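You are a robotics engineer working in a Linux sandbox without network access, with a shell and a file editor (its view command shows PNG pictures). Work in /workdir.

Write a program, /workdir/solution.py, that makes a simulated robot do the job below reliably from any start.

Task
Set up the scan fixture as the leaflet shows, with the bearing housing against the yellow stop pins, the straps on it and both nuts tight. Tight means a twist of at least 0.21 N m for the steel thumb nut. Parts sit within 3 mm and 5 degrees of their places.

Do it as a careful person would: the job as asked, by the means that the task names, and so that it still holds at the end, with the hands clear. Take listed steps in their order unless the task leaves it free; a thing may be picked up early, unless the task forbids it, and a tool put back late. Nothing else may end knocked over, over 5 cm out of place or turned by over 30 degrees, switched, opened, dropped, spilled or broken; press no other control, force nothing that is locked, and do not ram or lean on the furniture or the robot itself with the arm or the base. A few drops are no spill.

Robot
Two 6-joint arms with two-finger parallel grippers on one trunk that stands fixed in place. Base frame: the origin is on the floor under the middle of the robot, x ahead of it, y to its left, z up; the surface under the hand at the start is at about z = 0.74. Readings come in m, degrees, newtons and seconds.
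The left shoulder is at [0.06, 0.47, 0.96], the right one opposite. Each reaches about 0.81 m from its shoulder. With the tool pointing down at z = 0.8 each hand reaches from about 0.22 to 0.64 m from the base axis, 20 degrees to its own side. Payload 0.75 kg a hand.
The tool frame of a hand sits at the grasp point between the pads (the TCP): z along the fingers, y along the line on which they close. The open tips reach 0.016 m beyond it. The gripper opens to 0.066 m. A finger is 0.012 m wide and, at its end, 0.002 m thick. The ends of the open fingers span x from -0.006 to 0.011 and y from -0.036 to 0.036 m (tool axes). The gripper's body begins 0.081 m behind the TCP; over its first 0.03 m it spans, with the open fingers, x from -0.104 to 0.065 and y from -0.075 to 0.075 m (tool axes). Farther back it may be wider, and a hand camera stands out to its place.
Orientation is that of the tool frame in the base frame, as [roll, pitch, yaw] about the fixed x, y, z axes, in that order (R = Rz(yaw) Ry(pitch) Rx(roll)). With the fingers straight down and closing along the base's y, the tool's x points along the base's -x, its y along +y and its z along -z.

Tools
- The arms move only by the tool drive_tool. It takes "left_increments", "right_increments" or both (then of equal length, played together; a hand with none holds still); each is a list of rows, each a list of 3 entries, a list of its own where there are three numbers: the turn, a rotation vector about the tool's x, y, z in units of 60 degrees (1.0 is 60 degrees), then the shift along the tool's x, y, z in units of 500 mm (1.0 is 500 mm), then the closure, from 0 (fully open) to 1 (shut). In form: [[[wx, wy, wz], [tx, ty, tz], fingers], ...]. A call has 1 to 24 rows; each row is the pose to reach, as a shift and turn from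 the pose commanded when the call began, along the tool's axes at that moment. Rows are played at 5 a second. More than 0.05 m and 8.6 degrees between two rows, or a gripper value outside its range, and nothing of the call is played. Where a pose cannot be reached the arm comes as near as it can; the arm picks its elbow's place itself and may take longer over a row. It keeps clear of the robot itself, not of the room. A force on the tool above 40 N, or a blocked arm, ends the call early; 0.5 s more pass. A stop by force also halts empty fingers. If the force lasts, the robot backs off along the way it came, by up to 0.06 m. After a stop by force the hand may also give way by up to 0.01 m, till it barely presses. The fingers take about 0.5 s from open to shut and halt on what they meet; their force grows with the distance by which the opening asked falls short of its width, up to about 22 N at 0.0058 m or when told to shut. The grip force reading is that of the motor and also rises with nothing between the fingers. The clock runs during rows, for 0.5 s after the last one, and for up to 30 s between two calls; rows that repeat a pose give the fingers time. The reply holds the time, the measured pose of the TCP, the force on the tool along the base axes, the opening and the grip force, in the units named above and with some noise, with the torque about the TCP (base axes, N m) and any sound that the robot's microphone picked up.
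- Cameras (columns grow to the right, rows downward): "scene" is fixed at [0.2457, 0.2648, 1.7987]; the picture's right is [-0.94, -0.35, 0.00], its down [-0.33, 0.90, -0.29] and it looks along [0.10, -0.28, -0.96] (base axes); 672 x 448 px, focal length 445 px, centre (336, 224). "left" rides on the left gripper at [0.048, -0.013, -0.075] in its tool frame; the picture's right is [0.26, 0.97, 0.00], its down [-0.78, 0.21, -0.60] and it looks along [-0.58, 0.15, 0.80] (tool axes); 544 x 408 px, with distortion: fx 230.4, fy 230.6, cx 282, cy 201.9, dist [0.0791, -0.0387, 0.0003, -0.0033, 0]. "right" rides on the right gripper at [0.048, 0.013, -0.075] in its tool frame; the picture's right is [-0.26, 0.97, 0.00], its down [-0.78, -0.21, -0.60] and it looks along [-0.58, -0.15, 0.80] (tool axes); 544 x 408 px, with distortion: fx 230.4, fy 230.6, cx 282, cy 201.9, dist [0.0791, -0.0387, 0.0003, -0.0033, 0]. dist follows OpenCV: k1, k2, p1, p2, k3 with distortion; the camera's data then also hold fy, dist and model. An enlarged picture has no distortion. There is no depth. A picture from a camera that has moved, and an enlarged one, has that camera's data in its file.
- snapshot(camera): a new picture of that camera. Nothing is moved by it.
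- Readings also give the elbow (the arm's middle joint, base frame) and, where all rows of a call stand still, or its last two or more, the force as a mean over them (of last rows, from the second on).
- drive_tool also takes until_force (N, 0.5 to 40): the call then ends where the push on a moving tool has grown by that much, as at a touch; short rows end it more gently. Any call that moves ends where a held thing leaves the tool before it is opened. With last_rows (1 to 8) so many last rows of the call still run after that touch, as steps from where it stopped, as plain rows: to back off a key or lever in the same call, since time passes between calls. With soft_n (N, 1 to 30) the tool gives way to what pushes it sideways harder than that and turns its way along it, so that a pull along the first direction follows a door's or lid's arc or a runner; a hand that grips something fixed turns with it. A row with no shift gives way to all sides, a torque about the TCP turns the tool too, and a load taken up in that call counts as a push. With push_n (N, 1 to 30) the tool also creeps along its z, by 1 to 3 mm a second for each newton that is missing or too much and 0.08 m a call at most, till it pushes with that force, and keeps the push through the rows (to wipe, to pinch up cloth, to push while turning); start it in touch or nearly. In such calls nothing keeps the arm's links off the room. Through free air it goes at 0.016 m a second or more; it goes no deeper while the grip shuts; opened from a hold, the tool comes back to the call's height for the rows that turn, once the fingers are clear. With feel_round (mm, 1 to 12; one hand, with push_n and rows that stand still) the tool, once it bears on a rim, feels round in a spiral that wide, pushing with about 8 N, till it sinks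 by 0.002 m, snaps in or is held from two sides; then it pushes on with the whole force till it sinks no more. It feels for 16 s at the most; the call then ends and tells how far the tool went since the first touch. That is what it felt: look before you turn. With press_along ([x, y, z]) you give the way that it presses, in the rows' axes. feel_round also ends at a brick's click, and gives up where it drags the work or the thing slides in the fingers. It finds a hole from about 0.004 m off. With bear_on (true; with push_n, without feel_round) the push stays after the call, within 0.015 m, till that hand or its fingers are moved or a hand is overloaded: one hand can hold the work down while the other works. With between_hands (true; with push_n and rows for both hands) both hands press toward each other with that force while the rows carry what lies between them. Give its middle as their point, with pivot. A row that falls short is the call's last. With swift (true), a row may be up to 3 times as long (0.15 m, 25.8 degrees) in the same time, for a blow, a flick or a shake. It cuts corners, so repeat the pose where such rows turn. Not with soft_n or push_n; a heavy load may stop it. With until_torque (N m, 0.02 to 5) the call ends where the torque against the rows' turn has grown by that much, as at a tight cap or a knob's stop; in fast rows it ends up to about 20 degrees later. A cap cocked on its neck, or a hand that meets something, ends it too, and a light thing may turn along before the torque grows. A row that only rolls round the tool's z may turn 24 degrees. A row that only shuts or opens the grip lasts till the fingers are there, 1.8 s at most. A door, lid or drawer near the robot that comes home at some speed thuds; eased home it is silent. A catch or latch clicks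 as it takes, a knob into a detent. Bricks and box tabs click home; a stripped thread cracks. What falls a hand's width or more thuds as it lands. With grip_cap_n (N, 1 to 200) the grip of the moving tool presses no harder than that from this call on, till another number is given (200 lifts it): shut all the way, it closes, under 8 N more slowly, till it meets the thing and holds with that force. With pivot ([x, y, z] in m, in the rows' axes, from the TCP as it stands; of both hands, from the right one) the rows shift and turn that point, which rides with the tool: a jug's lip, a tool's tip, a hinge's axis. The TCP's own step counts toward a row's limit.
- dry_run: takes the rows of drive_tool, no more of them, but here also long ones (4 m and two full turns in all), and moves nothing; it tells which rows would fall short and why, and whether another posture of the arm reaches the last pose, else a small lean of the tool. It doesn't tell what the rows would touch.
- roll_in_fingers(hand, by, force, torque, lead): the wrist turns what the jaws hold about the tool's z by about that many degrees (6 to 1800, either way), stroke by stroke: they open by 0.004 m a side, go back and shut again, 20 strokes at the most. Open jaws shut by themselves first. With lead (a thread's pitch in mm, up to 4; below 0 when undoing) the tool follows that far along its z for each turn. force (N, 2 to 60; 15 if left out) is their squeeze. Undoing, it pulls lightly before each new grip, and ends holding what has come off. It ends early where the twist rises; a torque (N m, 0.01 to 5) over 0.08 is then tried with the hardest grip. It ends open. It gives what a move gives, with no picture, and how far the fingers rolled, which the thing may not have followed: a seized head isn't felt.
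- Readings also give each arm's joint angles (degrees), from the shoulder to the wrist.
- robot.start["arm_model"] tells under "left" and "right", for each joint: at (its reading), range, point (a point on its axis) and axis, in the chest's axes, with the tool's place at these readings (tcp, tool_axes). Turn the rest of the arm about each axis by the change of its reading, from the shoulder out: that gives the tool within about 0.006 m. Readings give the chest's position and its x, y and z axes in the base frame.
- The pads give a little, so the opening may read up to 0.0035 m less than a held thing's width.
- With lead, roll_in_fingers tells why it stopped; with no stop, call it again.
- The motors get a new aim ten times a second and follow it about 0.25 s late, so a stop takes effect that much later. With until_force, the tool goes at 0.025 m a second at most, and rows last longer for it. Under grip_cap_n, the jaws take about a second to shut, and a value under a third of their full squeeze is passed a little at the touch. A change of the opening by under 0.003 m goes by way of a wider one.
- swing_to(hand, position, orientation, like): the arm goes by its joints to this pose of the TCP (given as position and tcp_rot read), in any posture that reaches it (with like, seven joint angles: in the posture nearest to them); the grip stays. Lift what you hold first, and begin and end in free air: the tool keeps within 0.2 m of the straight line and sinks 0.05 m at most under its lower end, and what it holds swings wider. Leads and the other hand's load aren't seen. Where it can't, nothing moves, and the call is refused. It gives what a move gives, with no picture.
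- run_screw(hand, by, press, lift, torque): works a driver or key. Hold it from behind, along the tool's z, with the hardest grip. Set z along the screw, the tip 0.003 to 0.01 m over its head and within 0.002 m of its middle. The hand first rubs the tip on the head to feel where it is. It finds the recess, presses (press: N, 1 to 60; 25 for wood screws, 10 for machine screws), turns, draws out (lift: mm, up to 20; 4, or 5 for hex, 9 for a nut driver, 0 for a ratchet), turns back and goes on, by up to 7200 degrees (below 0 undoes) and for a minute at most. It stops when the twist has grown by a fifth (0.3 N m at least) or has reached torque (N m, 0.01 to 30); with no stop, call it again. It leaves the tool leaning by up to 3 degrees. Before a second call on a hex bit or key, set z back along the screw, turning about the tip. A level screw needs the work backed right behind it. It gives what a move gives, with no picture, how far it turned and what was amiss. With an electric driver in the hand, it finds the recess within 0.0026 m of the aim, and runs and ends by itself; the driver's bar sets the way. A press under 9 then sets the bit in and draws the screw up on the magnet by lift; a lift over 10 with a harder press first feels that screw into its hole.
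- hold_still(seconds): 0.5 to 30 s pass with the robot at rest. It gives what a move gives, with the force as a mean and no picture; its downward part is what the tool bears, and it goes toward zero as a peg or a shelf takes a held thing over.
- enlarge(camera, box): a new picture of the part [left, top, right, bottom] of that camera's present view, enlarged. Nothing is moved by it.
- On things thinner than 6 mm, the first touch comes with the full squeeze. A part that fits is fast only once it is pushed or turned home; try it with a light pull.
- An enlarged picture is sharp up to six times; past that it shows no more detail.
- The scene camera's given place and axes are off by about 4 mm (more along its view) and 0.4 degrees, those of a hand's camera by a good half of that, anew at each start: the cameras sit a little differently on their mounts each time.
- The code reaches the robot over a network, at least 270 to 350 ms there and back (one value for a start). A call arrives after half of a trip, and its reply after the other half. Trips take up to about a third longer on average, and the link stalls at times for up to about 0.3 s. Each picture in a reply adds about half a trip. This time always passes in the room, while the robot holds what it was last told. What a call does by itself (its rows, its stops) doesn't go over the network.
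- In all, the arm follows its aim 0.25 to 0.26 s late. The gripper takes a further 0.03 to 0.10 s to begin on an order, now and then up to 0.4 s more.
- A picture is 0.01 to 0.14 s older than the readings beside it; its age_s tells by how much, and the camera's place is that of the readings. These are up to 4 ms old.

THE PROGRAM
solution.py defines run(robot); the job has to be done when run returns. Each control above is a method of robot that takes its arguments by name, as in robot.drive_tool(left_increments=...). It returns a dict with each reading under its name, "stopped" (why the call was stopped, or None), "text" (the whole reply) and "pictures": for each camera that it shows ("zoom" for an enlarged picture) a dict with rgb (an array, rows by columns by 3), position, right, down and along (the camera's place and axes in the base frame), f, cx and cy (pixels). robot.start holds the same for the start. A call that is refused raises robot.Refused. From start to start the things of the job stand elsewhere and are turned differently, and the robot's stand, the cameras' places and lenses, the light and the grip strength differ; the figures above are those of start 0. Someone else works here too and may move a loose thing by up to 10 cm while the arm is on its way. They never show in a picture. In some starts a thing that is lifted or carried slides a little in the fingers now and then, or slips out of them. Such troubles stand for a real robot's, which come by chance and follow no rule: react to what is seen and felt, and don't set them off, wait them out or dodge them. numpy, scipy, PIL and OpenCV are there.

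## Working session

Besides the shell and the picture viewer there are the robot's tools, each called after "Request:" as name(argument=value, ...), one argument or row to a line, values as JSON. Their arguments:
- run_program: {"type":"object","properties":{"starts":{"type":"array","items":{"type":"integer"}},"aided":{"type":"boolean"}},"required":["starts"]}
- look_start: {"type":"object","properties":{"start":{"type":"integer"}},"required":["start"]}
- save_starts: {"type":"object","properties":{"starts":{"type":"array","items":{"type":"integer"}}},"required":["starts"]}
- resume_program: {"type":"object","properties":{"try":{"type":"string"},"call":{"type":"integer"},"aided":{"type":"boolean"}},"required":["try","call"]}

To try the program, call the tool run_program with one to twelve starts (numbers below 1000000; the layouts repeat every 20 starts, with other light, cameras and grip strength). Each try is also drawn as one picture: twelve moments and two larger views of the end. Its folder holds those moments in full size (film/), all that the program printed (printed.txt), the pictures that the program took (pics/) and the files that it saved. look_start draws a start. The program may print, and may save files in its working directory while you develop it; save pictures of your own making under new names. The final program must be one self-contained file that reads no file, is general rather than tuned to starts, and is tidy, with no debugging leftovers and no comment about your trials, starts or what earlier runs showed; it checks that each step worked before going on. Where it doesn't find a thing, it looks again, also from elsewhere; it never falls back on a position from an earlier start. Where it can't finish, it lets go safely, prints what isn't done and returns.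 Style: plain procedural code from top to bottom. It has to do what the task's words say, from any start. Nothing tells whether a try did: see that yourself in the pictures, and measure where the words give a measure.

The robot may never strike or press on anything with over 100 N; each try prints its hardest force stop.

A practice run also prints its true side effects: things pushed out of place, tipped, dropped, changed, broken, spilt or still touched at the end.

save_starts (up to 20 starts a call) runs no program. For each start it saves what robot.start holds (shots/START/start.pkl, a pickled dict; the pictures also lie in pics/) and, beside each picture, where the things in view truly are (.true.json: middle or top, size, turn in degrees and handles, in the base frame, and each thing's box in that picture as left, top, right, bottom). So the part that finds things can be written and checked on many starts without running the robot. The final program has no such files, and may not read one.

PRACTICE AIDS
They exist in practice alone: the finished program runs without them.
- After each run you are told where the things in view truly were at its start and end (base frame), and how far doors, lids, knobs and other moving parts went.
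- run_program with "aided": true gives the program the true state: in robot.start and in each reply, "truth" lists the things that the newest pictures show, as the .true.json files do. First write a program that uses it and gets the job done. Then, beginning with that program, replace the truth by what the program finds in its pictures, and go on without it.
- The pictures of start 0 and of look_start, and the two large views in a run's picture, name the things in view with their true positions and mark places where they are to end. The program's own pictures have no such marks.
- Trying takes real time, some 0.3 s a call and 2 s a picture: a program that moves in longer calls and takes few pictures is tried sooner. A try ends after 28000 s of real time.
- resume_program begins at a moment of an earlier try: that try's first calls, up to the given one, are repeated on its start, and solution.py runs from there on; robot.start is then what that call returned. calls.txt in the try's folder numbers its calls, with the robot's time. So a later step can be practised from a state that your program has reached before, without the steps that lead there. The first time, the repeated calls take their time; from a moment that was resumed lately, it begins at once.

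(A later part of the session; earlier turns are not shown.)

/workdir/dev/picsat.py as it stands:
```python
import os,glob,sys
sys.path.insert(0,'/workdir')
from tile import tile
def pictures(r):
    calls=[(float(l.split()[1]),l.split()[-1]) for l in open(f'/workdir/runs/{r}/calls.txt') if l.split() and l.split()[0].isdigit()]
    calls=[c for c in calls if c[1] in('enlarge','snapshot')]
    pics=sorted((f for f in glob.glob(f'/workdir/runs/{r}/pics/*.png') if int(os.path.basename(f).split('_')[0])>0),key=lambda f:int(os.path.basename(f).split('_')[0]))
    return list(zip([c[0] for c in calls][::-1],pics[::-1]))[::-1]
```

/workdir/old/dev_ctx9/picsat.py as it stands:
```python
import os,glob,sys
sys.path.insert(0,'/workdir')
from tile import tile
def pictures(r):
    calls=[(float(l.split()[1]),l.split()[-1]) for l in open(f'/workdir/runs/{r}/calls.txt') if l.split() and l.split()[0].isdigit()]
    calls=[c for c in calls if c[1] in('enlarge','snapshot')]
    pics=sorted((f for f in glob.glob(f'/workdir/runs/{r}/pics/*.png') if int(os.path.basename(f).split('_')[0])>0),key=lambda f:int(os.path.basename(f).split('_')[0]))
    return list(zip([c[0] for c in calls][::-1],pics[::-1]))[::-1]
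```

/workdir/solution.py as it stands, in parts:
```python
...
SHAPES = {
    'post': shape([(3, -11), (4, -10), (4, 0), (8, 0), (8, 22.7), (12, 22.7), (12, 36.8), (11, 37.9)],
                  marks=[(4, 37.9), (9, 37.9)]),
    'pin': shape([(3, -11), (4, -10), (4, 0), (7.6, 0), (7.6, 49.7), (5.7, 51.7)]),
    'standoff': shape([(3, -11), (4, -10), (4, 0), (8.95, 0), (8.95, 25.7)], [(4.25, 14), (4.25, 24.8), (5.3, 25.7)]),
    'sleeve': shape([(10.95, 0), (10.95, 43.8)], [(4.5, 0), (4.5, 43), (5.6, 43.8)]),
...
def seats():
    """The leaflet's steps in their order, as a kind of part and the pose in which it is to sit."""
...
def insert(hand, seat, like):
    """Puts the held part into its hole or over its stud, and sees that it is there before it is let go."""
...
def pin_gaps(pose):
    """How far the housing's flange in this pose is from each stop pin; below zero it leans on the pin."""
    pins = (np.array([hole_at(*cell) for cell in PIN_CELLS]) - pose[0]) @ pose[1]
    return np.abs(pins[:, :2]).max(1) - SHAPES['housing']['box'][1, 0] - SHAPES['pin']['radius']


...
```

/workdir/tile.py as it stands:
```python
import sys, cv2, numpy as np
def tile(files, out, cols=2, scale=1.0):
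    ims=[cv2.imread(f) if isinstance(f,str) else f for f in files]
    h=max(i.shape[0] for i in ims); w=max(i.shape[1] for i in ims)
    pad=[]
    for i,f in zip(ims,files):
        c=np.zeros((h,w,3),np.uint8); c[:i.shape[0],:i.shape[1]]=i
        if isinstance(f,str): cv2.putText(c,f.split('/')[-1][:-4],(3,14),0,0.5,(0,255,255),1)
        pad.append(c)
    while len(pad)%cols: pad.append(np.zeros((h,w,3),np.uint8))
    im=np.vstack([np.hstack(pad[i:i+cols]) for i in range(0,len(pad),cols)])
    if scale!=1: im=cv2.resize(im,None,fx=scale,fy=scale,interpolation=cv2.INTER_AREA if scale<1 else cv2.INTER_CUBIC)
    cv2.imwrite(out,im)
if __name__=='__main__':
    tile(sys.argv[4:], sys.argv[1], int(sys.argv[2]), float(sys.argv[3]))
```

Request:
resume_program(
  try="030_start170",
  call=381,
)

```text
start 170: the program ran to its end; ended at 819 s after 0 calls; force stops 1, the hardest at 40 N; side effects: fx housing is still touched; picture: runs/031_start170/film.png
truly, at the start (base frame, m): red standoff middle [0.493, 0.307, 0.769], turned -92.0 degrees; rest button middle [0.443, 0.309, 0.762], turned -92.0 degrees; yellow stop pin middle [0.416, -0.175, 0.781], turned -106.0 degrees; red standoff middle [0.491, 0.259, 0.769], turned -92.0 degrees; rest button middle [0.441, 0.261, 0.762], turned -92.0 degrees; yellow stop pin middle [0.403, -0.221, 0.781], turned -106.0 degrees; red standoff middle [0.489, 0.211, 0.769], turned -92.0 degrees; rest button middle [0.439, 0.213, 0.762], turned -92.0 degrees; yellow stop pin middle [0.39, -0.267, 0.781], turned -106.0 degrees; white target post middle [0.368, -0.161, 0.774], turned -106.0 degrees; white target post middle [0.355, -0.207, 0.774], turned -106.0 degrees; white target post middle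 [0.342, -0.254, 0.774], turned -106.0 degrees; white target post middle [0.328, -0.3, 0.774], turned -106.0 degrees; bearing housing middle [0.637, 0.282, 0.76], turned -86.0 degrees; clamp sleeve middle [0.609, -0.214, 0.762], turned -92.0 degrees; green clamp strap middle [0.68, -0.217, 0.745], turned -105.0 degrees
truly, at the end (base frame, m): red standoff middle [0.518, 0.04, 0.764], turned -83.0 degrees; rest button middle [0.598, 0.0, 0.784], turned -81.0 degrees; yellow stop pin middle [0.638, -0.04, 0.776], turned -140.0 degrees; red standoff middle [0.598, 0.0, 0.764], turned -116.0 degrees; rest button middle [0.518, -0.039, 0.784], turned -151.0 degrees; yellow stop pin middle [0.598, 0.08, 0.776], turned -71.0 degrees; red standoff middle [0.518, -0.04, 0.764], turned -139.0 degrees; rest button middle [0.519, 0.04, 0.784], turned -91.0 degrees; yellow stop pin middle [0.638, 0.04, 0.776], turned -121.0 degrees; white target post middle [0.368, -0.161, 0.774], turned -106.0 degrees; white target post middle [0.355, -0.207, 0.774], turned -106.0 degrees; white target post middle [0.342, -0.254, 0.774], turned -106.0 degrees; white target post middle [0.328, -0.3, 0.774], turned -106.0 degrees; bearing housing middle [0.709, 0.283, 0.894], turned -84.0 degrees; clamp sleeve middle [0.518, -0.1, 0.778], turned -79.0 degrees; green clamp strap middle [0.68, -0.217, 0.745], turned -105.0 degrees
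None
t: 818.3
left_position: [0.7096, 0.2848, 0.9134]
left_tcp_rot: [179.7, 30.2, 173.2]
left_ft_force: [-6.1, 2.5, -6.6]
left_wrist_torque: [-0.1, -0.09, -0.06]
left_opening: 0.0455
left_grasp_force: 33.3
left_joint angles: [17.6, 53.7, 0.0, 36.9, -6.5, 59.9, 12.6]
left_elbow: [0.3225, 0.3866, 1.0896]
right_position: [0.2959, -0.4203, 1.0044]
right_tcp_rot: [-179.0, 0.1, -179.9]
right_ft_force: [0.0, -0.6, 0.3]
right_wrist_torque: [-0.02, -0.01, -0.02]
right_opening: 0.0375
right_grasp_force: 0.0
right_joint angles: [12.7, -21.2, 0.0, 122.2, -1.0, 79.2, 12.8]
right_elbow: [0.0093, -0.4818, 1.2581]
left joints allow a turn about the tool's z of: [180.0, -160.0]
chest position: [0.0002, 0.0002, 0.96]
chest axes: [[1.0, 0.0, -0.0001], [0.0, 1.0, 0.0], [0.0001, 0.0, 1.0]]
stops so far: 1, the hardest at 40 N
```

```bash
cd /workdir && cp old/final_ctx10.py solution.py && md5sum solution.py
```

```text
c5bc24611db25be3c456ae6eee2acf40  solution.py
```

```bash
cd /workdir && md5sum solution.py old/final_ctx10.py && cmp solution.py old/final_ctx10.py && echo same
```

```text
c5bc24611db25be3c456ae6eee2acf40  solution.py
c5bc24611db25be3c456ae6eee2acf40  old/final_ctx10.py
same
```

Request:
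run_program(
  starts=[172,173,174,175,176,237,178,179],
)

```text
start 172: the program ran to its end; ended at 1752 s after 805 calls; force stops 0; side effects: none; picture: runs/032_start172/film.png
truly, at the start (base frame, m): red standoff middle [0.493, 0.305, 0.769], turned -69.0 degrees; rest button middle [0.446, 0.287, 0.762], turned -69.0 degrees; yellow stop pin middle [0.421, -0.215, 0.781], turned -120.0 degrees; red standoff middle [0.51, 0.26, 0.769], turned -69.0 degrees; rest button middle [0.463, 0.242, 0.762], turned -69.0 degrees; yellow stop pin middle [0.397, -0.257, 0.781], turned -120.0 degrees; red standoff middle [0.527, 0.215, 0.769], turned -69.0 degrees; rest button middle [0.48, 0.197, 0.762], turned -69.0 degrees; yellow stop pin middle [0.373, -0.299, 0.781], turned -120.0 degrees; white target post middle [0.378, -0.19, 0.774], turned -120.0 degrees; white target post middle [0.354, -0.232, 0.774], turned -120.0 degrees; white target post middle [0.33, -0.274, 0.774], turned -120.0 degrees; white target post middle [0.306, -0.315, 0.774], turned -120.0 degrees; bearing housing middle [0.656, 0.268, 0.76], turned -90.0 degrees; clamp sleeve middle [0.576, -0.207, 0.762], turned -73.0 degrees; green clamp strap middle [0.649, -0.211, 0.745], turned -77.0 degrees
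truly, at the end (base frame, m): red standoff middle [0.598, 0.0, 0.763], turned -99.0 degrees; yellow stop pin middle [0.638, -0.04, 0.776], turned -141.0 degrees; red standoff middle [0.518, -0.04, 0.763], turned -61.0 degrees; yellow stop pin middle [0.598, 0.081, 0.777], turned -101.0 degrees; yellow stop pin middle [0.638, 0.04, 0.777], turned -140.0 degrees; white target post middle [0.638, 0.12, 0.769], turned -107.0 degrees; white target post middle [0.478, -0.12, 0.769], turned -119.0 degrees; white target post middle [0.638, -0.12, 0.769], turned -164.0 degrees; white target post middle [0.478, 0.12, 0.769], turned -157.0 degrees; bearing housing middle [0.559, 0.001, 0.814], turned -90.0 degrees; clamp sleeve middle [0.518, -0.1, 0.778], turned -61.0 degrees; green clamp strap middle [0.518, -0.081, 0.805], turned 90.0 degrees; clamp sleeve middle [0.518, 0.1, 0.778], turned -39.0 degrees; green clamp strap middle [0.517, 0.081, 0.805], turned -90.0 degrees; steel thumb nut middle [0.518, 0.1, 0.818], turned -87.0 degrees; steel thumb nut middle [0.518, -0.1, 0.818], turned -62.0 degrees
Recovering: the housing slipped out of the fingers.
Recovering: looking for a housing.
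The left nut has borne 0.54 N m, as the wrist reads it.
The right nut has borne 0.54 N m, as the wrist reads it.
The fixture is set up.

start 173: the program ran to its end; ended at 1612 s after 735 calls; force stops 0; side effects: none; picture: runs/032_start173/film.png
truly, at the start (base frame, m): red standoff middle [0.421, 0.321, 0.769], turned -68.0 degrees; rest button middle [0.374, 0.303, 0.762], turned -68.0 degrees; yellow stop pin middle [0.4, -0.146, 0.781], turned -80.0 degrees; red standoff middle [0.439, 0.276, 0.769], turned -68.0 degrees; rest button middle [0.392, 0.258, 0.762], turned -68.0 degrees; yellow stop pin middle [0.409, -0.194, 0.781], turned -80.0 degrees; red standoff middle [0.456, 0.232, 0.769], turned -68.0 degrees; rest button middle [0.41, 0.213, 0.762], turned -68.0 degrees; yellow stop pin middle [0.417, -0.241, 0.781], turned -80.0 degrees; white target post middle [0.351, -0.155, 0.774], turned -80.0 degrees; white target post middle [0.359, -0.202, 0.774], turned -80.0 degrees; white target post middle [0.367, -0.249, 0.774], turned -80.0 degrees; white target post middle [0.376, -0.297, 0.774], turned -80.0 degrees; bearing housing middle [0.601, 0.273, 0.76], turned -66.0 degrees; clamp sleeve middle [0.558, -0.191, 0.762], turned -64.0 degrees; green clamp strap middle [0.658, -0.22, 0.745], turned -96.0 degrees
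truly, at the end (base frame, m): yellow stop pin middle [0.638, 0.04, 0.776], turned -46.0 degrees; red standoff middle [0.518, 0.04, 0.763], turned -54.0 degrees; yellow stop pin middle [0.638, -0.04, 0.776], turned -111.0 degrees; red standoff middle [0.518, -0.04, 0.763], turned -125.0 degrees; yellow stop pin middle [0.598, 0.081, 0.777], turned -52.0 degrees; white target post middle [0.638, 0.12, 0.769], turned -45.0 degrees; white target post middle [0.478, 0.12, 0.769], turned -52.0 degrees; white target post middle [0.478, -0.12, 0.769], turned -76.0 degrees; white target post middle [0.638, -0.12, 0.769], turned -117.0 degrees; bearing housing middle [0.558, 0.002, 0.814], turned -90.0 degrees; clamp sleeve middle [0.518, 0.1, 0.778], turned -21.0 degrees; green clamp strap middle [0.517, 0.082, 0.805], turned -90.0 degrees; clamp sleeve middle [0.519, -0.1, 0.778], turned -92.0 degrees; green clamp strap middle [0.518, -0.08, 0.805], turned 90.0 degrees; steel thumb nut middle [0.518, -0.1, 0.818], turned -123.0 degrees; steel thumb nut middle [0.518, 0.1, 0.818], turned -52.0 degrees
The left nut has borne 0.50 N m, as the wrist reads it.
Recovering: looking for a nut.
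The right nut has borne 0.54 N m, as the wrist reads it.
The fixture is set up.

start 174: the program ran to its end; ended at 1435 s after 685 calls; force stops 0; side effects: none; picture: runs/032_start174/film.png
truly, at the start (base frame, m): red standoff middle [0.477, 0.333, 0.769], turned -80.0 degrees; rest button middle [0.427, 0.324, 0.762], turned -80.0 degrees; yellow stop pin middle [0.373, -0.198, 0.781], turned -64.0 degrees; red standoff middle [0.485, 0.286, 0.769], turned -80.0 degrees; rest button middle [0.436, 0.277, 0.762], turned -80.0 degrees; yellow stop pin middle [0.394, -0.241, 0.781], turned -64.0 degrees; red standoff middle [0.493, 0.239, 0.769], turned -80.0 degrees; rest button middle [0.444, 0.23, 0.762], turned -80.0 degrees; yellow stop pin middle [0.415, -0.285, 0.781], turned -64.0 degrees; white target post middle [0.328, -0.22, 0.774], turned -64.0 degrees; white target post middle [0.349, -0.263, 0.774], turned -64.0 degrees; white target post middle [0.37, -0.306, 0.774], turned -64.0 degrees; white target post middle [0.391, -0.349, 0.774], turned -64.0 degrees; bearing housing middle [0.633, 0.305, 0.76], turned -96.0 degrees; clamp sleeve middle [0.584, -0.214, 0.762], turned -76.0 degrees; green clamp strap middle [0.669, -0.202, 0.745], turned -99.0 degrees
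truly, at the end (base frame, m): yellow stop pin middle [0.638, 0.04, 0.776], turned -56.0 degrees; red standoff middle [0.598, 0.0, 0.763], turned -107.0 degrees; yellow stop pin middle [0.639, -0.04, 0.777], turned -111.0 degrees; red standoff middle [0.518, -0.04, 0.763], turned -70.0 degrees; yellow stop pin middle [0.598, 0.081, 0.777], turned -30.0 degrees; white target post middle [0.638, 0.12, 0.769], turned -57.0 degrees; white target post middle [0.478, -0.12, 0.769], turned -60.0 degrees; white target post middle [0.638, -0.12, 0.769], turned -94.0 degrees; white target post middle [0.478, 0.12, 0.769], turned -69.0 degrees; bearing housing middle [0.558, 0.002, 0.814], turned -90.0 degrees; clamp sleeve middle [0.518, -0.1, 0.778], turned -63.0 degrees; green clamp strap middle [0.518, -0.081, 0.805], turned 90.0 degrees; clamp sleeve middle [0.518, 0.1, 0.778], turned -65.0 degrees; green clamp strap middle [0.518, 0.081, 0.805], turned -90.0 degrees; steel thumb nut middle [0.518, -0.1, 0.818], turned -74.0 degrees; steel thumb nut middle [0.518, 0.1, 0.818], turned -116.0 degrees
The left nut has borne 0.48 N m, as the wrist reads it.
The right nut has borne 0.50 N m, as the wrist reads it.
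The fixture is set up.

start 175: the program ran to its end; ended at 1526 s after 739 calls; force stops 0; side effects: none; picture: runs/032_start175/film.png
truly, at the start (base frame, m): red standoff middle [0.505, 0.312, 0.769], turned -87.0 degrees; rest button middle [0.455, 0.309, 0.762], turned -87.0 degrees; yellow stop pin middle [0.49, -0.22, 0.781], turned -90.0 degrees; red standoff middle [0.508, 0.264, 0.769], turned -87.0 degrees; rest button middle [0.458, 0.261, 0.762], turned -87.0 degrees; yellow stop pin middle [0.491, -0.268, 0.781], turned -90.0 degrees; red standoff middle [0.51, 0.216, 0.769], turned -87.0 degrees; rest button middle [0.46, 0.213, 0.762], turned -87.0 degrees; yellow stop pin middle [0.491, -0.316, 0.781], turned -90.0 degrees; white target post middle [0.44, -0.22, 0.774], turned -90.0 degrees; white target post middle [0.441, -0.268, 0.774], turned -90.0 degrees; white target post middle [0.441, -0.316, 0.774], turned -90.0 degrees; white target post middle [0.441, -0.364, 0.774], turned -90.0 degrees; bearing housing middle [0.646, 0.315, 0.76], turned -90.0 degrees; clamp sleeve middle [0.574, -0.193, 0.762], turned -103.0 degrees; green clamp strap middle [0.677, -0.214, 0.745], turned -103.0 degrees
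truly, at the end (base frame, m): yellow stop pin middle [0.638, -0.04, 0.776], turned -53.0 degrees; yellow stop pin middle [0.598, 0.08, 0.776], turned -55.0 degrees; red standoff middle [0.598, 0.0, 0.763], turned -117.0 degrees; yellow stop pin middle [0.639, 0.04, 0.777], turned -91.0 degrees; white target post middle [0.478, -0.12, 0.769], turned -83.0 degrees; white target post middle [0.638, -0.12, 0.769], turned -126.0 degrees; white target post middle [0.478, 0.12, 0.769], turned -98.0 degrees; white target post middle [0.638, 0.12, 0.769], turned -92.0 degrees; bearing housing middle [0.559, 0.001, 0.814], turned -90.0 degrees; clamp sleeve middle [0.518, 0.1, 0.778], turned -57.0 degrees; green clamp strap middle [0.517, -0.081, 0.805], turned 90.0 degrees; clamp sleeve middle [0.518, -0.099, 0.778], turned -56.0 degrees; green clamp strap middle [0.518, 0.081, 0.805], turned -90.0 degrees; steel thumb nut middle [0.518, -0.1, 0.818], turned -112.0 degrees; steel thumb nut middle [0.518, 0.1, 0.818], turned -68.0 degrees; long peg block middle [0.466, -0.292, 0.75], turned -90.0 degrees
The left nut has borne 0.54 N m, as the wrist reads it.
The right nut has borne 0.63 N m, as the wrist reads it.
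The fixture is set up.

start 176: the program ran to its end; ended at 1747 s after 844 calls; force stops 0; side effects: none; picture: runs/032_start176/film.png
truly, at the start (base frame, m): red standoff middle [0.411, 0.279, 0.769], turned -60.0 degrees; rest button middle [0.368, 0.254, 0.762], turned -60.0 degrees; yellow stop pin middle [0.501, -0.196, 0.781], turned -88.0 degrees; red standoff middle [0.435, 0.237, 0.769], turned -60.0 degrees; rest button middle [0.391, 0.213, 0.762], turned -60.0 degrees; yellow stop pin middle [0.502, -0.244, 0.781], turned -88.0 degrees; red standoff middle [0.459, 0.196, 0.769], turned -60.0 degrees; rest button middle [0.415, 0.171, 0.762], turned -60.0 degrees; yellow stop pin middle [0.504, -0.292, 0.781], turned -88.0 degrees; white target post middle [0.451, -0.198, 0.774], turned -88.0 degrees; white target post middle [0.452, -0.246, 0.774], turned -88.0 degrees; white target post middle [0.454, -0.294, 0.774], turned -88.0 degrees; white target post middle [0.456, -0.342, 0.774], turned -88.0 degrees; bearing housing middle [0.599, 0.303, 0.76], turned -85.0 degrees; clamp sleeve middle [0.562, -0.222, 0.762], turned -65.0 degrees; green clamp strap middle [0.622, -0.203, 0.745], turned -97.0 degrees
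truly, at the end (base frame, m): red standoff middle [0.598, 0.0, 0.763], turned -34.0 degrees; yellow stop pin middle [0.638, -0.04, 0.776], turned -53.0 degrees; yellow stop pin middle [0.598, 0.081, 0.777], turned -48.0 degrees; yellow stop pin middle [0.639, 0.04, 0.777], turned -51.0 degrees; white target post middle [0.478, -0.12, 0.769], turned -83.0 degrees; white target post middle [0.638, -0.12, 0.769], turned -116.0 degrees; white target post middle [0.478, 0.12, 0.769], turned -99.0 degrees; white target post middle [0.638, 0.12, 0.769], turned -91.0 degrees; bearing housing middle [0.559, 0.001, 0.814], turned -91.0 degrees; clamp sleeve middle [0.518, -0.1, 0.778], turned -53.0 degrees; green clamp strap middle [0.518, 0.081, 0.805], turned -90.0 degrees; clamp sleeve middle [0.518, 0.1, 0.778], turned -38.0 degrees; green clamp strap middle [0.518, -0.081, 0.805], turned 90.0 degrees; steel thumb nut middle [0.518, 0.1, 0.818], turned -67.0 degrees; steel thumb nut middle [0.518, -0.1, 0.818], turned -95.0 degrees; short peg block middle [0.414, 0.225, 0.75], turned -60.0 degrees
The left nut has borne 0.48 N m, as the wrist reads it.
The right nut has borne 0.48 N m, as the wrist reads it.
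The fixture is set up.

start 237: the program ran to its end; ended at 1751 s after 768 calls; force stops 0; side effects: none; picture: runs/032_start237/film.png
truly, at the start (base frame, m): red standoff middle [0.446, 0.326, 0.769], turned -99.0 degrees; rest button middle [0.397, 0.333, 0.762], turned -99.0 degrees; yellow stop pin middle [0.469, -0.193, 0.781], turned -99.0 degrees; red standoff middle [0.439, 0.278, 0.769], turned -99.0 degrees; rest button middle [0.389, 0.286, 0.762], turned -99.0 degrees; yellow stop pin middle [0.462, -0.241, 0.781], turned -99.0 degrees; red standoff middle [0.431, 0.231, 0.769], turned -99.0 degrees; rest button middle [0.382, 0.238, 0.762], turned -99.0 degrees; yellow stop pin middle [0.454, -0.288, 0.781], turned -99.0 degrees; white target post middle [0.42, -0.186, 0.774], turned -99.0 degrees; white target post middle [0.412, -0.233, 0.774], turned -99.0 degrees; white target post middle [0.405, -0.281, 0.774], turned -99.0 degrees; white target post middle [0.398, -0.328, 0.774], turned -99.0 degrees; bearing housing middle [0.573, 0.309, 0.76], turned -81.0 degrees; clamp sleeve middle [0.55, -0.249, 0.762], turned -111.0 degrees; green clamp strap middle [0.638, -0.235, 0.745], turned -94.0 degrees
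truly, at the end (base frame, m): yellow stop pin middle [0.638, -0.04, 0.776], turned -126.0 degrees; yellow stop pin middle [0.598, 0.081, 0.777], turned -68.0 degrees; red standoff middle [0.598, 0.0, 0.763], turned -126.0 degrees; yellow stop pin middle [0.638, 0.04, 0.776], turned -64.0 degrees; white target post middle [0.638, -0.12, 0.769], turned -136.0 degrees; white target post middle [0.478, -0.12, 0.769], turned -93.0 degrees; white target post middle [0.478, 0.12, 0.769], turned -112.0 degrees; white target post middle [0.638, 0.12, 0.769], turned -88.0 degrees; bearing housing middle [0.558, 0.002, 0.814], turned -90.0 degrees; clamp sleeve middle [0.518, 0.1, 0.778], turned -62.0 degrees; green clamp strap middle [0.517, 0.081, 0.805], turned -91.0 degrees; clamp sleeve middle [0.518, -0.1, 0.778], turned -104.0 degrees; green clamp strap middle [0.518, -0.082, 0.805], turned 91.0 degrees; steel thumb nut middle [0.518, 0.1, 0.818], turned -84.0 degrees; steel thumb nut middle [0.518, -0.1, 0.818], turned -86.0 degrees; short peg block middle [0.414, 0.282, 0.75], turned -99.0 degrees
Recovering: looking for a strap.
Recovering: looking for a strap.
The left nut has borne 0.55 N m, as the wrist reads it.
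The right nut has borne 0.47 N m, as the wrist reads it.
The fixture is set up.

start 178: the program ran to its end; ended at 1702 s after 743 calls; force stops 0; side effects: none; picture: runs/032_start178/film.png
truly, at the start (base frame, m): red standoff middle [0.531, 0.311, 0.769], turned -96.0 degrees; rest button middle [0.481, 0.316, 0.762], turned -96.0 degrees; yellow stop pin middle [0.428, -0.207, 0.781], turned -61.0 degrees; red standoff middle [0.525, 0.263, 0.769], turned -96.0 degrees; rest button middle [0.476, 0.268, 0.762], turned -96.0 degrees; yellow stop pin middle [0.452, -0.249, 0.781], turned -61.0 degrees; red standoff middle [0.52, 0.215, 0.769], turned -96.0 degrees; rest button middle [0.47, 0.221, 0.762], turned -96.0 degrees; yellow stop pin middle [0.475, -0.291, 0.781], turned -61.0 degrees; white target post middle [0.385, -0.232, 0.774], turned -61.0 degrees; white target post middle [0.408, -0.274, 0.774], turned -61.0 degrees; white target post middle [0.432, -0.316, 0.774], turned -61.0 degrees; white target post middle [0.455, -0.357, 0.774], turned -61.0 degrees; bearing housing middle [0.65, 0.257, 0.76], turned -90.0 degrees; clamp sleeve middle [0.707, -0.202, 0.762], turned -109.0 degrees; green clamp strap middle [0.579, -0.209, 0.745], turned -65.0 degrees
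truly, at the end (base frame, m): yellow stop pin middle [0.638, -0.04, 0.776], turned -109.0 degrees; red standoff middle [0.598, 0.0, 0.763], turned -134.0 degrees; yellow stop pin middle [0.598, 0.082, 0.777], turned -28.0 degrees; yellow stop pin middle [0.638, 0.04, 0.776], turned -60.0 degrees; white target post middle [0.478, -0.119, 0.769], turned -57.0 degrees; white target post middle [0.638, -0.119, 0.769], turned -96.0 degrees; white target post middle [0.638, 0.121, 0.769], turned -10.0 degrees; white target post middle [0.478, 0.12, 0.769], turned -2.0 degrees; bearing housing middle [0.558, 0.003, 0.814], turned -90.0 degrees; clamp sleeve middle [0.518, -0.1, 0.778], turned -122.0 degrees; green clamp strap middle [0.517, 0.082, 0.805], turned -91.0 degrees; clamp sleeve middle [0.517, 0.1, 0.778], turned 0.0 degrees; green clamp strap middle [0.518, -0.081, 0.805], turned 90.0 degrees; steel thumb nut middle [0.518, -0.1, 0.818], turned -108.0 degrees; steel thumb nut middle [0.518, 0.1, 0.818], turned -31.0 degrees; long peg block middle [0.442, -0.283, 0.75], turned -61.0 degrees
Recovering: looking for a strap.
Recovering: the strap slipped out of the fingers.
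Recovering: looking for a strap.
The left nut has borne 0.56 N m, as the wrist reads it.
The right nut has borne 0.65 N m, as the wrist reads it.
The fixture is set up.

start 179: the program ran to its end; ended at 1572 s after 741 calls; force stops 0; side effects: none; picture: runs/032_start179/film.png
truly, at the start (base frame, m): red standoff middle [0.481, 0.296, 0.769], turned -124.0 degrees; rest button middle [0.439, 0.324, 0.762], turned -124.0 degrees; yellow stop pin middle [0.467, -0.216, 0.781], turned -119.0 degrees; red standoff middle [0.454, 0.256, 0.769], turned -124.0 degrees; rest button middle [0.412, 0.285, 0.762], turned -124.0 degrees; yellow stop pin middle [0.444, -0.258, 0.781], turned -119.0 degrees; red standoff middle [0.427, 0.217, 0.769], turned -124.0 degrees; rest button middle [0.385, 0.245, 0.762], turned -124.0 degrees; yellow stop pin middle [0.421, -0.3, 0.781], turned -119.0 degrees; white target post middle [0.423, -0.192, 0.774], turned -119.0 degrees; white target post middle [0.4, -0.234, 0.774], turned -119.0 degrees; white target post middle [0.377, -0.276, 0.774], turned -119.0 degrees; white target post middle [0.354, -0.318, 0.774], turned -119.0 degrees; bearing housing middle [0.611, 0.254, 0.76], turned -100.0 degrees; clamp sleeve middle [0.584, -0.205, 0.762], turned -116.0 degrees; green clamp strap middle [0.672, -0.223, 0.745], turned -90.0 degrees
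truly, at the end (base frame, m): red standoff middle [0.598, 0.0, 0.763], turned -113.0 degrees; yellow stop pin middle [0.638, 0.04, 0.776], turned -91.0 degrees; yellow stop pin middle [0.638, -0.04, 0.776], turned -143.0 degrees; yellow stop pin middle [0.598, 0.081, 0.777], turned -72.0 degrees; white target post middle [0.638, -0.12, 0.769], turned -156.0 degrees; white target post middle [0.478, 0.12, 0.769], turned -79.0 degrees; white target post middle [0.638, 0.12, 0.769], turned -113.0 degrees; white target post middle [0.478, -0.12, 0.769], turned -106.0 degrees; bearing housing middle [0.558, 0.002, 0.814], turned -90.0 degrees; clamp sleeve middle [0.518, -0.1, 0.778], turned -105.0 degrees; green clamp strap middle [0.518, -0.081, 0.805], turned 90.0 degrees; green clamp strap middle [0.518, 0.081, 0.805], turned -90.0 degrees; steel thumb nut middle [0.518, 0.1, 0.818], turned -45.0 degrees; steel thumb nut middle [0.518, -0.1, 0.818], turned -113.0 degrees; long peg block middle [0.41, -0.267, 0.75], turned -119.0 degrees; short peg block middle [0.433, 0.271, 0.75], turned -125.0 degrees
The left nut has borne 0.54 N m, as the wrist reads it.
The right nut has borne 0.56 N m, as the wrist reads it.
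The fixture is set up.
```

```bash
cd /workdir && cmp solution.py old/final_ctx10.py && echo same && python - <<'EOF'
import importlib.util, numpy as np
sp=importlib.util.spec_from_file_location('s','solution.py'); m=importlib.util.module_from_spec(sp); sp.loader.exec_module(m)
print('plate',m.PLATE,'half',m.SHAPES['housing']['box'][1],'pin r',m.SHAPES['pin']['radius'])
seat=[s for k,s in m.seats() if k=='housing'][0]
print('seat',seat[0],'gaps',m.pin_gaps(seat))
EOF
python -c "
import sys
sys.path.insert(0,'dev')
from picsat import *
import cv2
ims=[]
for r in ('032_start172','032_start178','030_start166','030_start171'):
    im=cv2.imread(f'runs/{r}/film.png')[600:1000,20:620].copy(); cv2.putText(im,r,(3,390),0,0.6,(0,255,255),2); ims.append(im)
tile(ims,'/tmp/ends.png',2,1.25)
"; for d in runs/030_* runs/032_*; do echo $d $(grep borne $d/printed.txt | awk '{print $6}') $(grep -c "set up" $d/printed.txt) $(grep Recover $d/printed.txt | cut -d: -f2 | tr '\n' ' '); done
```

```text
same
plate [0.56  0.    0.756] half [0.072  0.072  0.0053] pin r 0.0076
seat [0.561  0.001  0.7935] gaps [-0.0006 -0.0006 -0.0006]
runs/030_start160 0.46 0.50 1
runs/030_start161 0.52 0.51 1
runs/030_start162 0.52 0.58 1
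runs/030_start163 0.47 0.57 1
runs/030_start164 0.55 0.51 1
runs/030_start165 0.53 0.54 1
runs/030_start166 0.53 0.52 1 the strap slipped out of the fingers. looking for a strap.
runs/030_start167 0.47 0.52 1 looking for a strap.
runs/030_start168 0.56 0.53 1
runs/030_start169 0.52 0.64 1
runs/030_start170 0.58 0.59 1 looking for a housing.
runs/030_start171 0.46 0.49 1 the strap has turned in the fingers. looking for a strap.
runs/032_start172 0.54 0.54 1 the housing slipped out of the fingers. looking for a housing.
runs/032_start173 0.50 0.54 1 looking for a nut.
runs/032_start174 0.48 0.50 1
runs/032_start175 0.54 0.63 1
runs/032_start176 0.48 0.48 1
runs/032_start178 0.56 0.65 1 looking for a strap. the strap slipped out of the fingers. looking for a strap.
runs/032_start179 0.54 0.56 1
runs/032_start237 0.55 0.47 1 looking for a strap. looking for a strap.
```

View /tmp/ends.png

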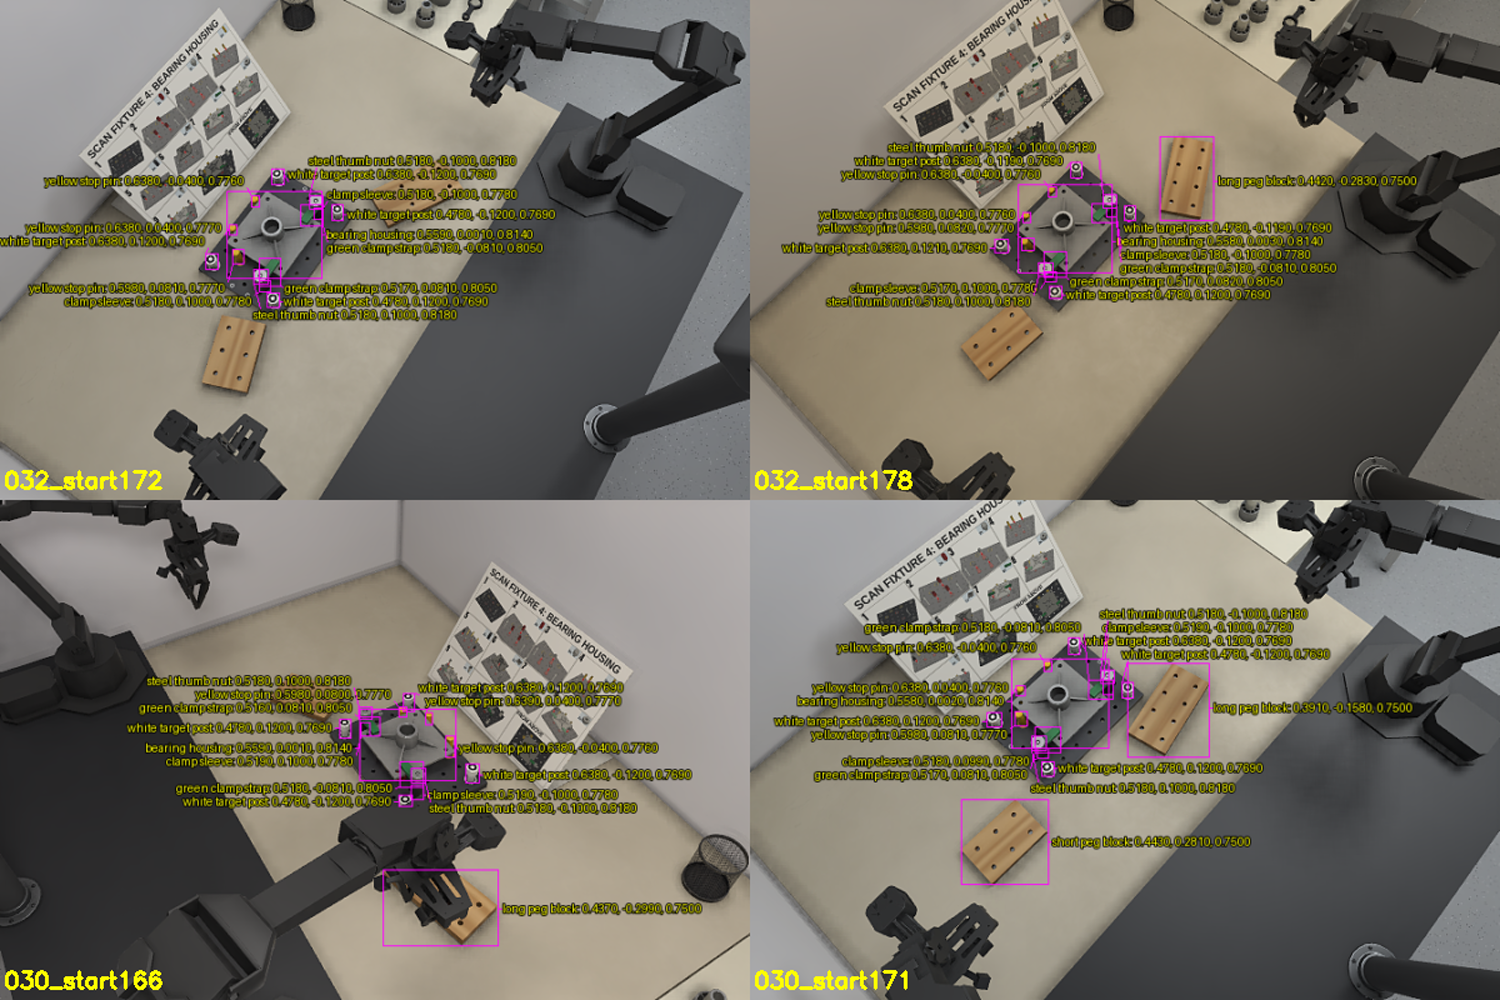

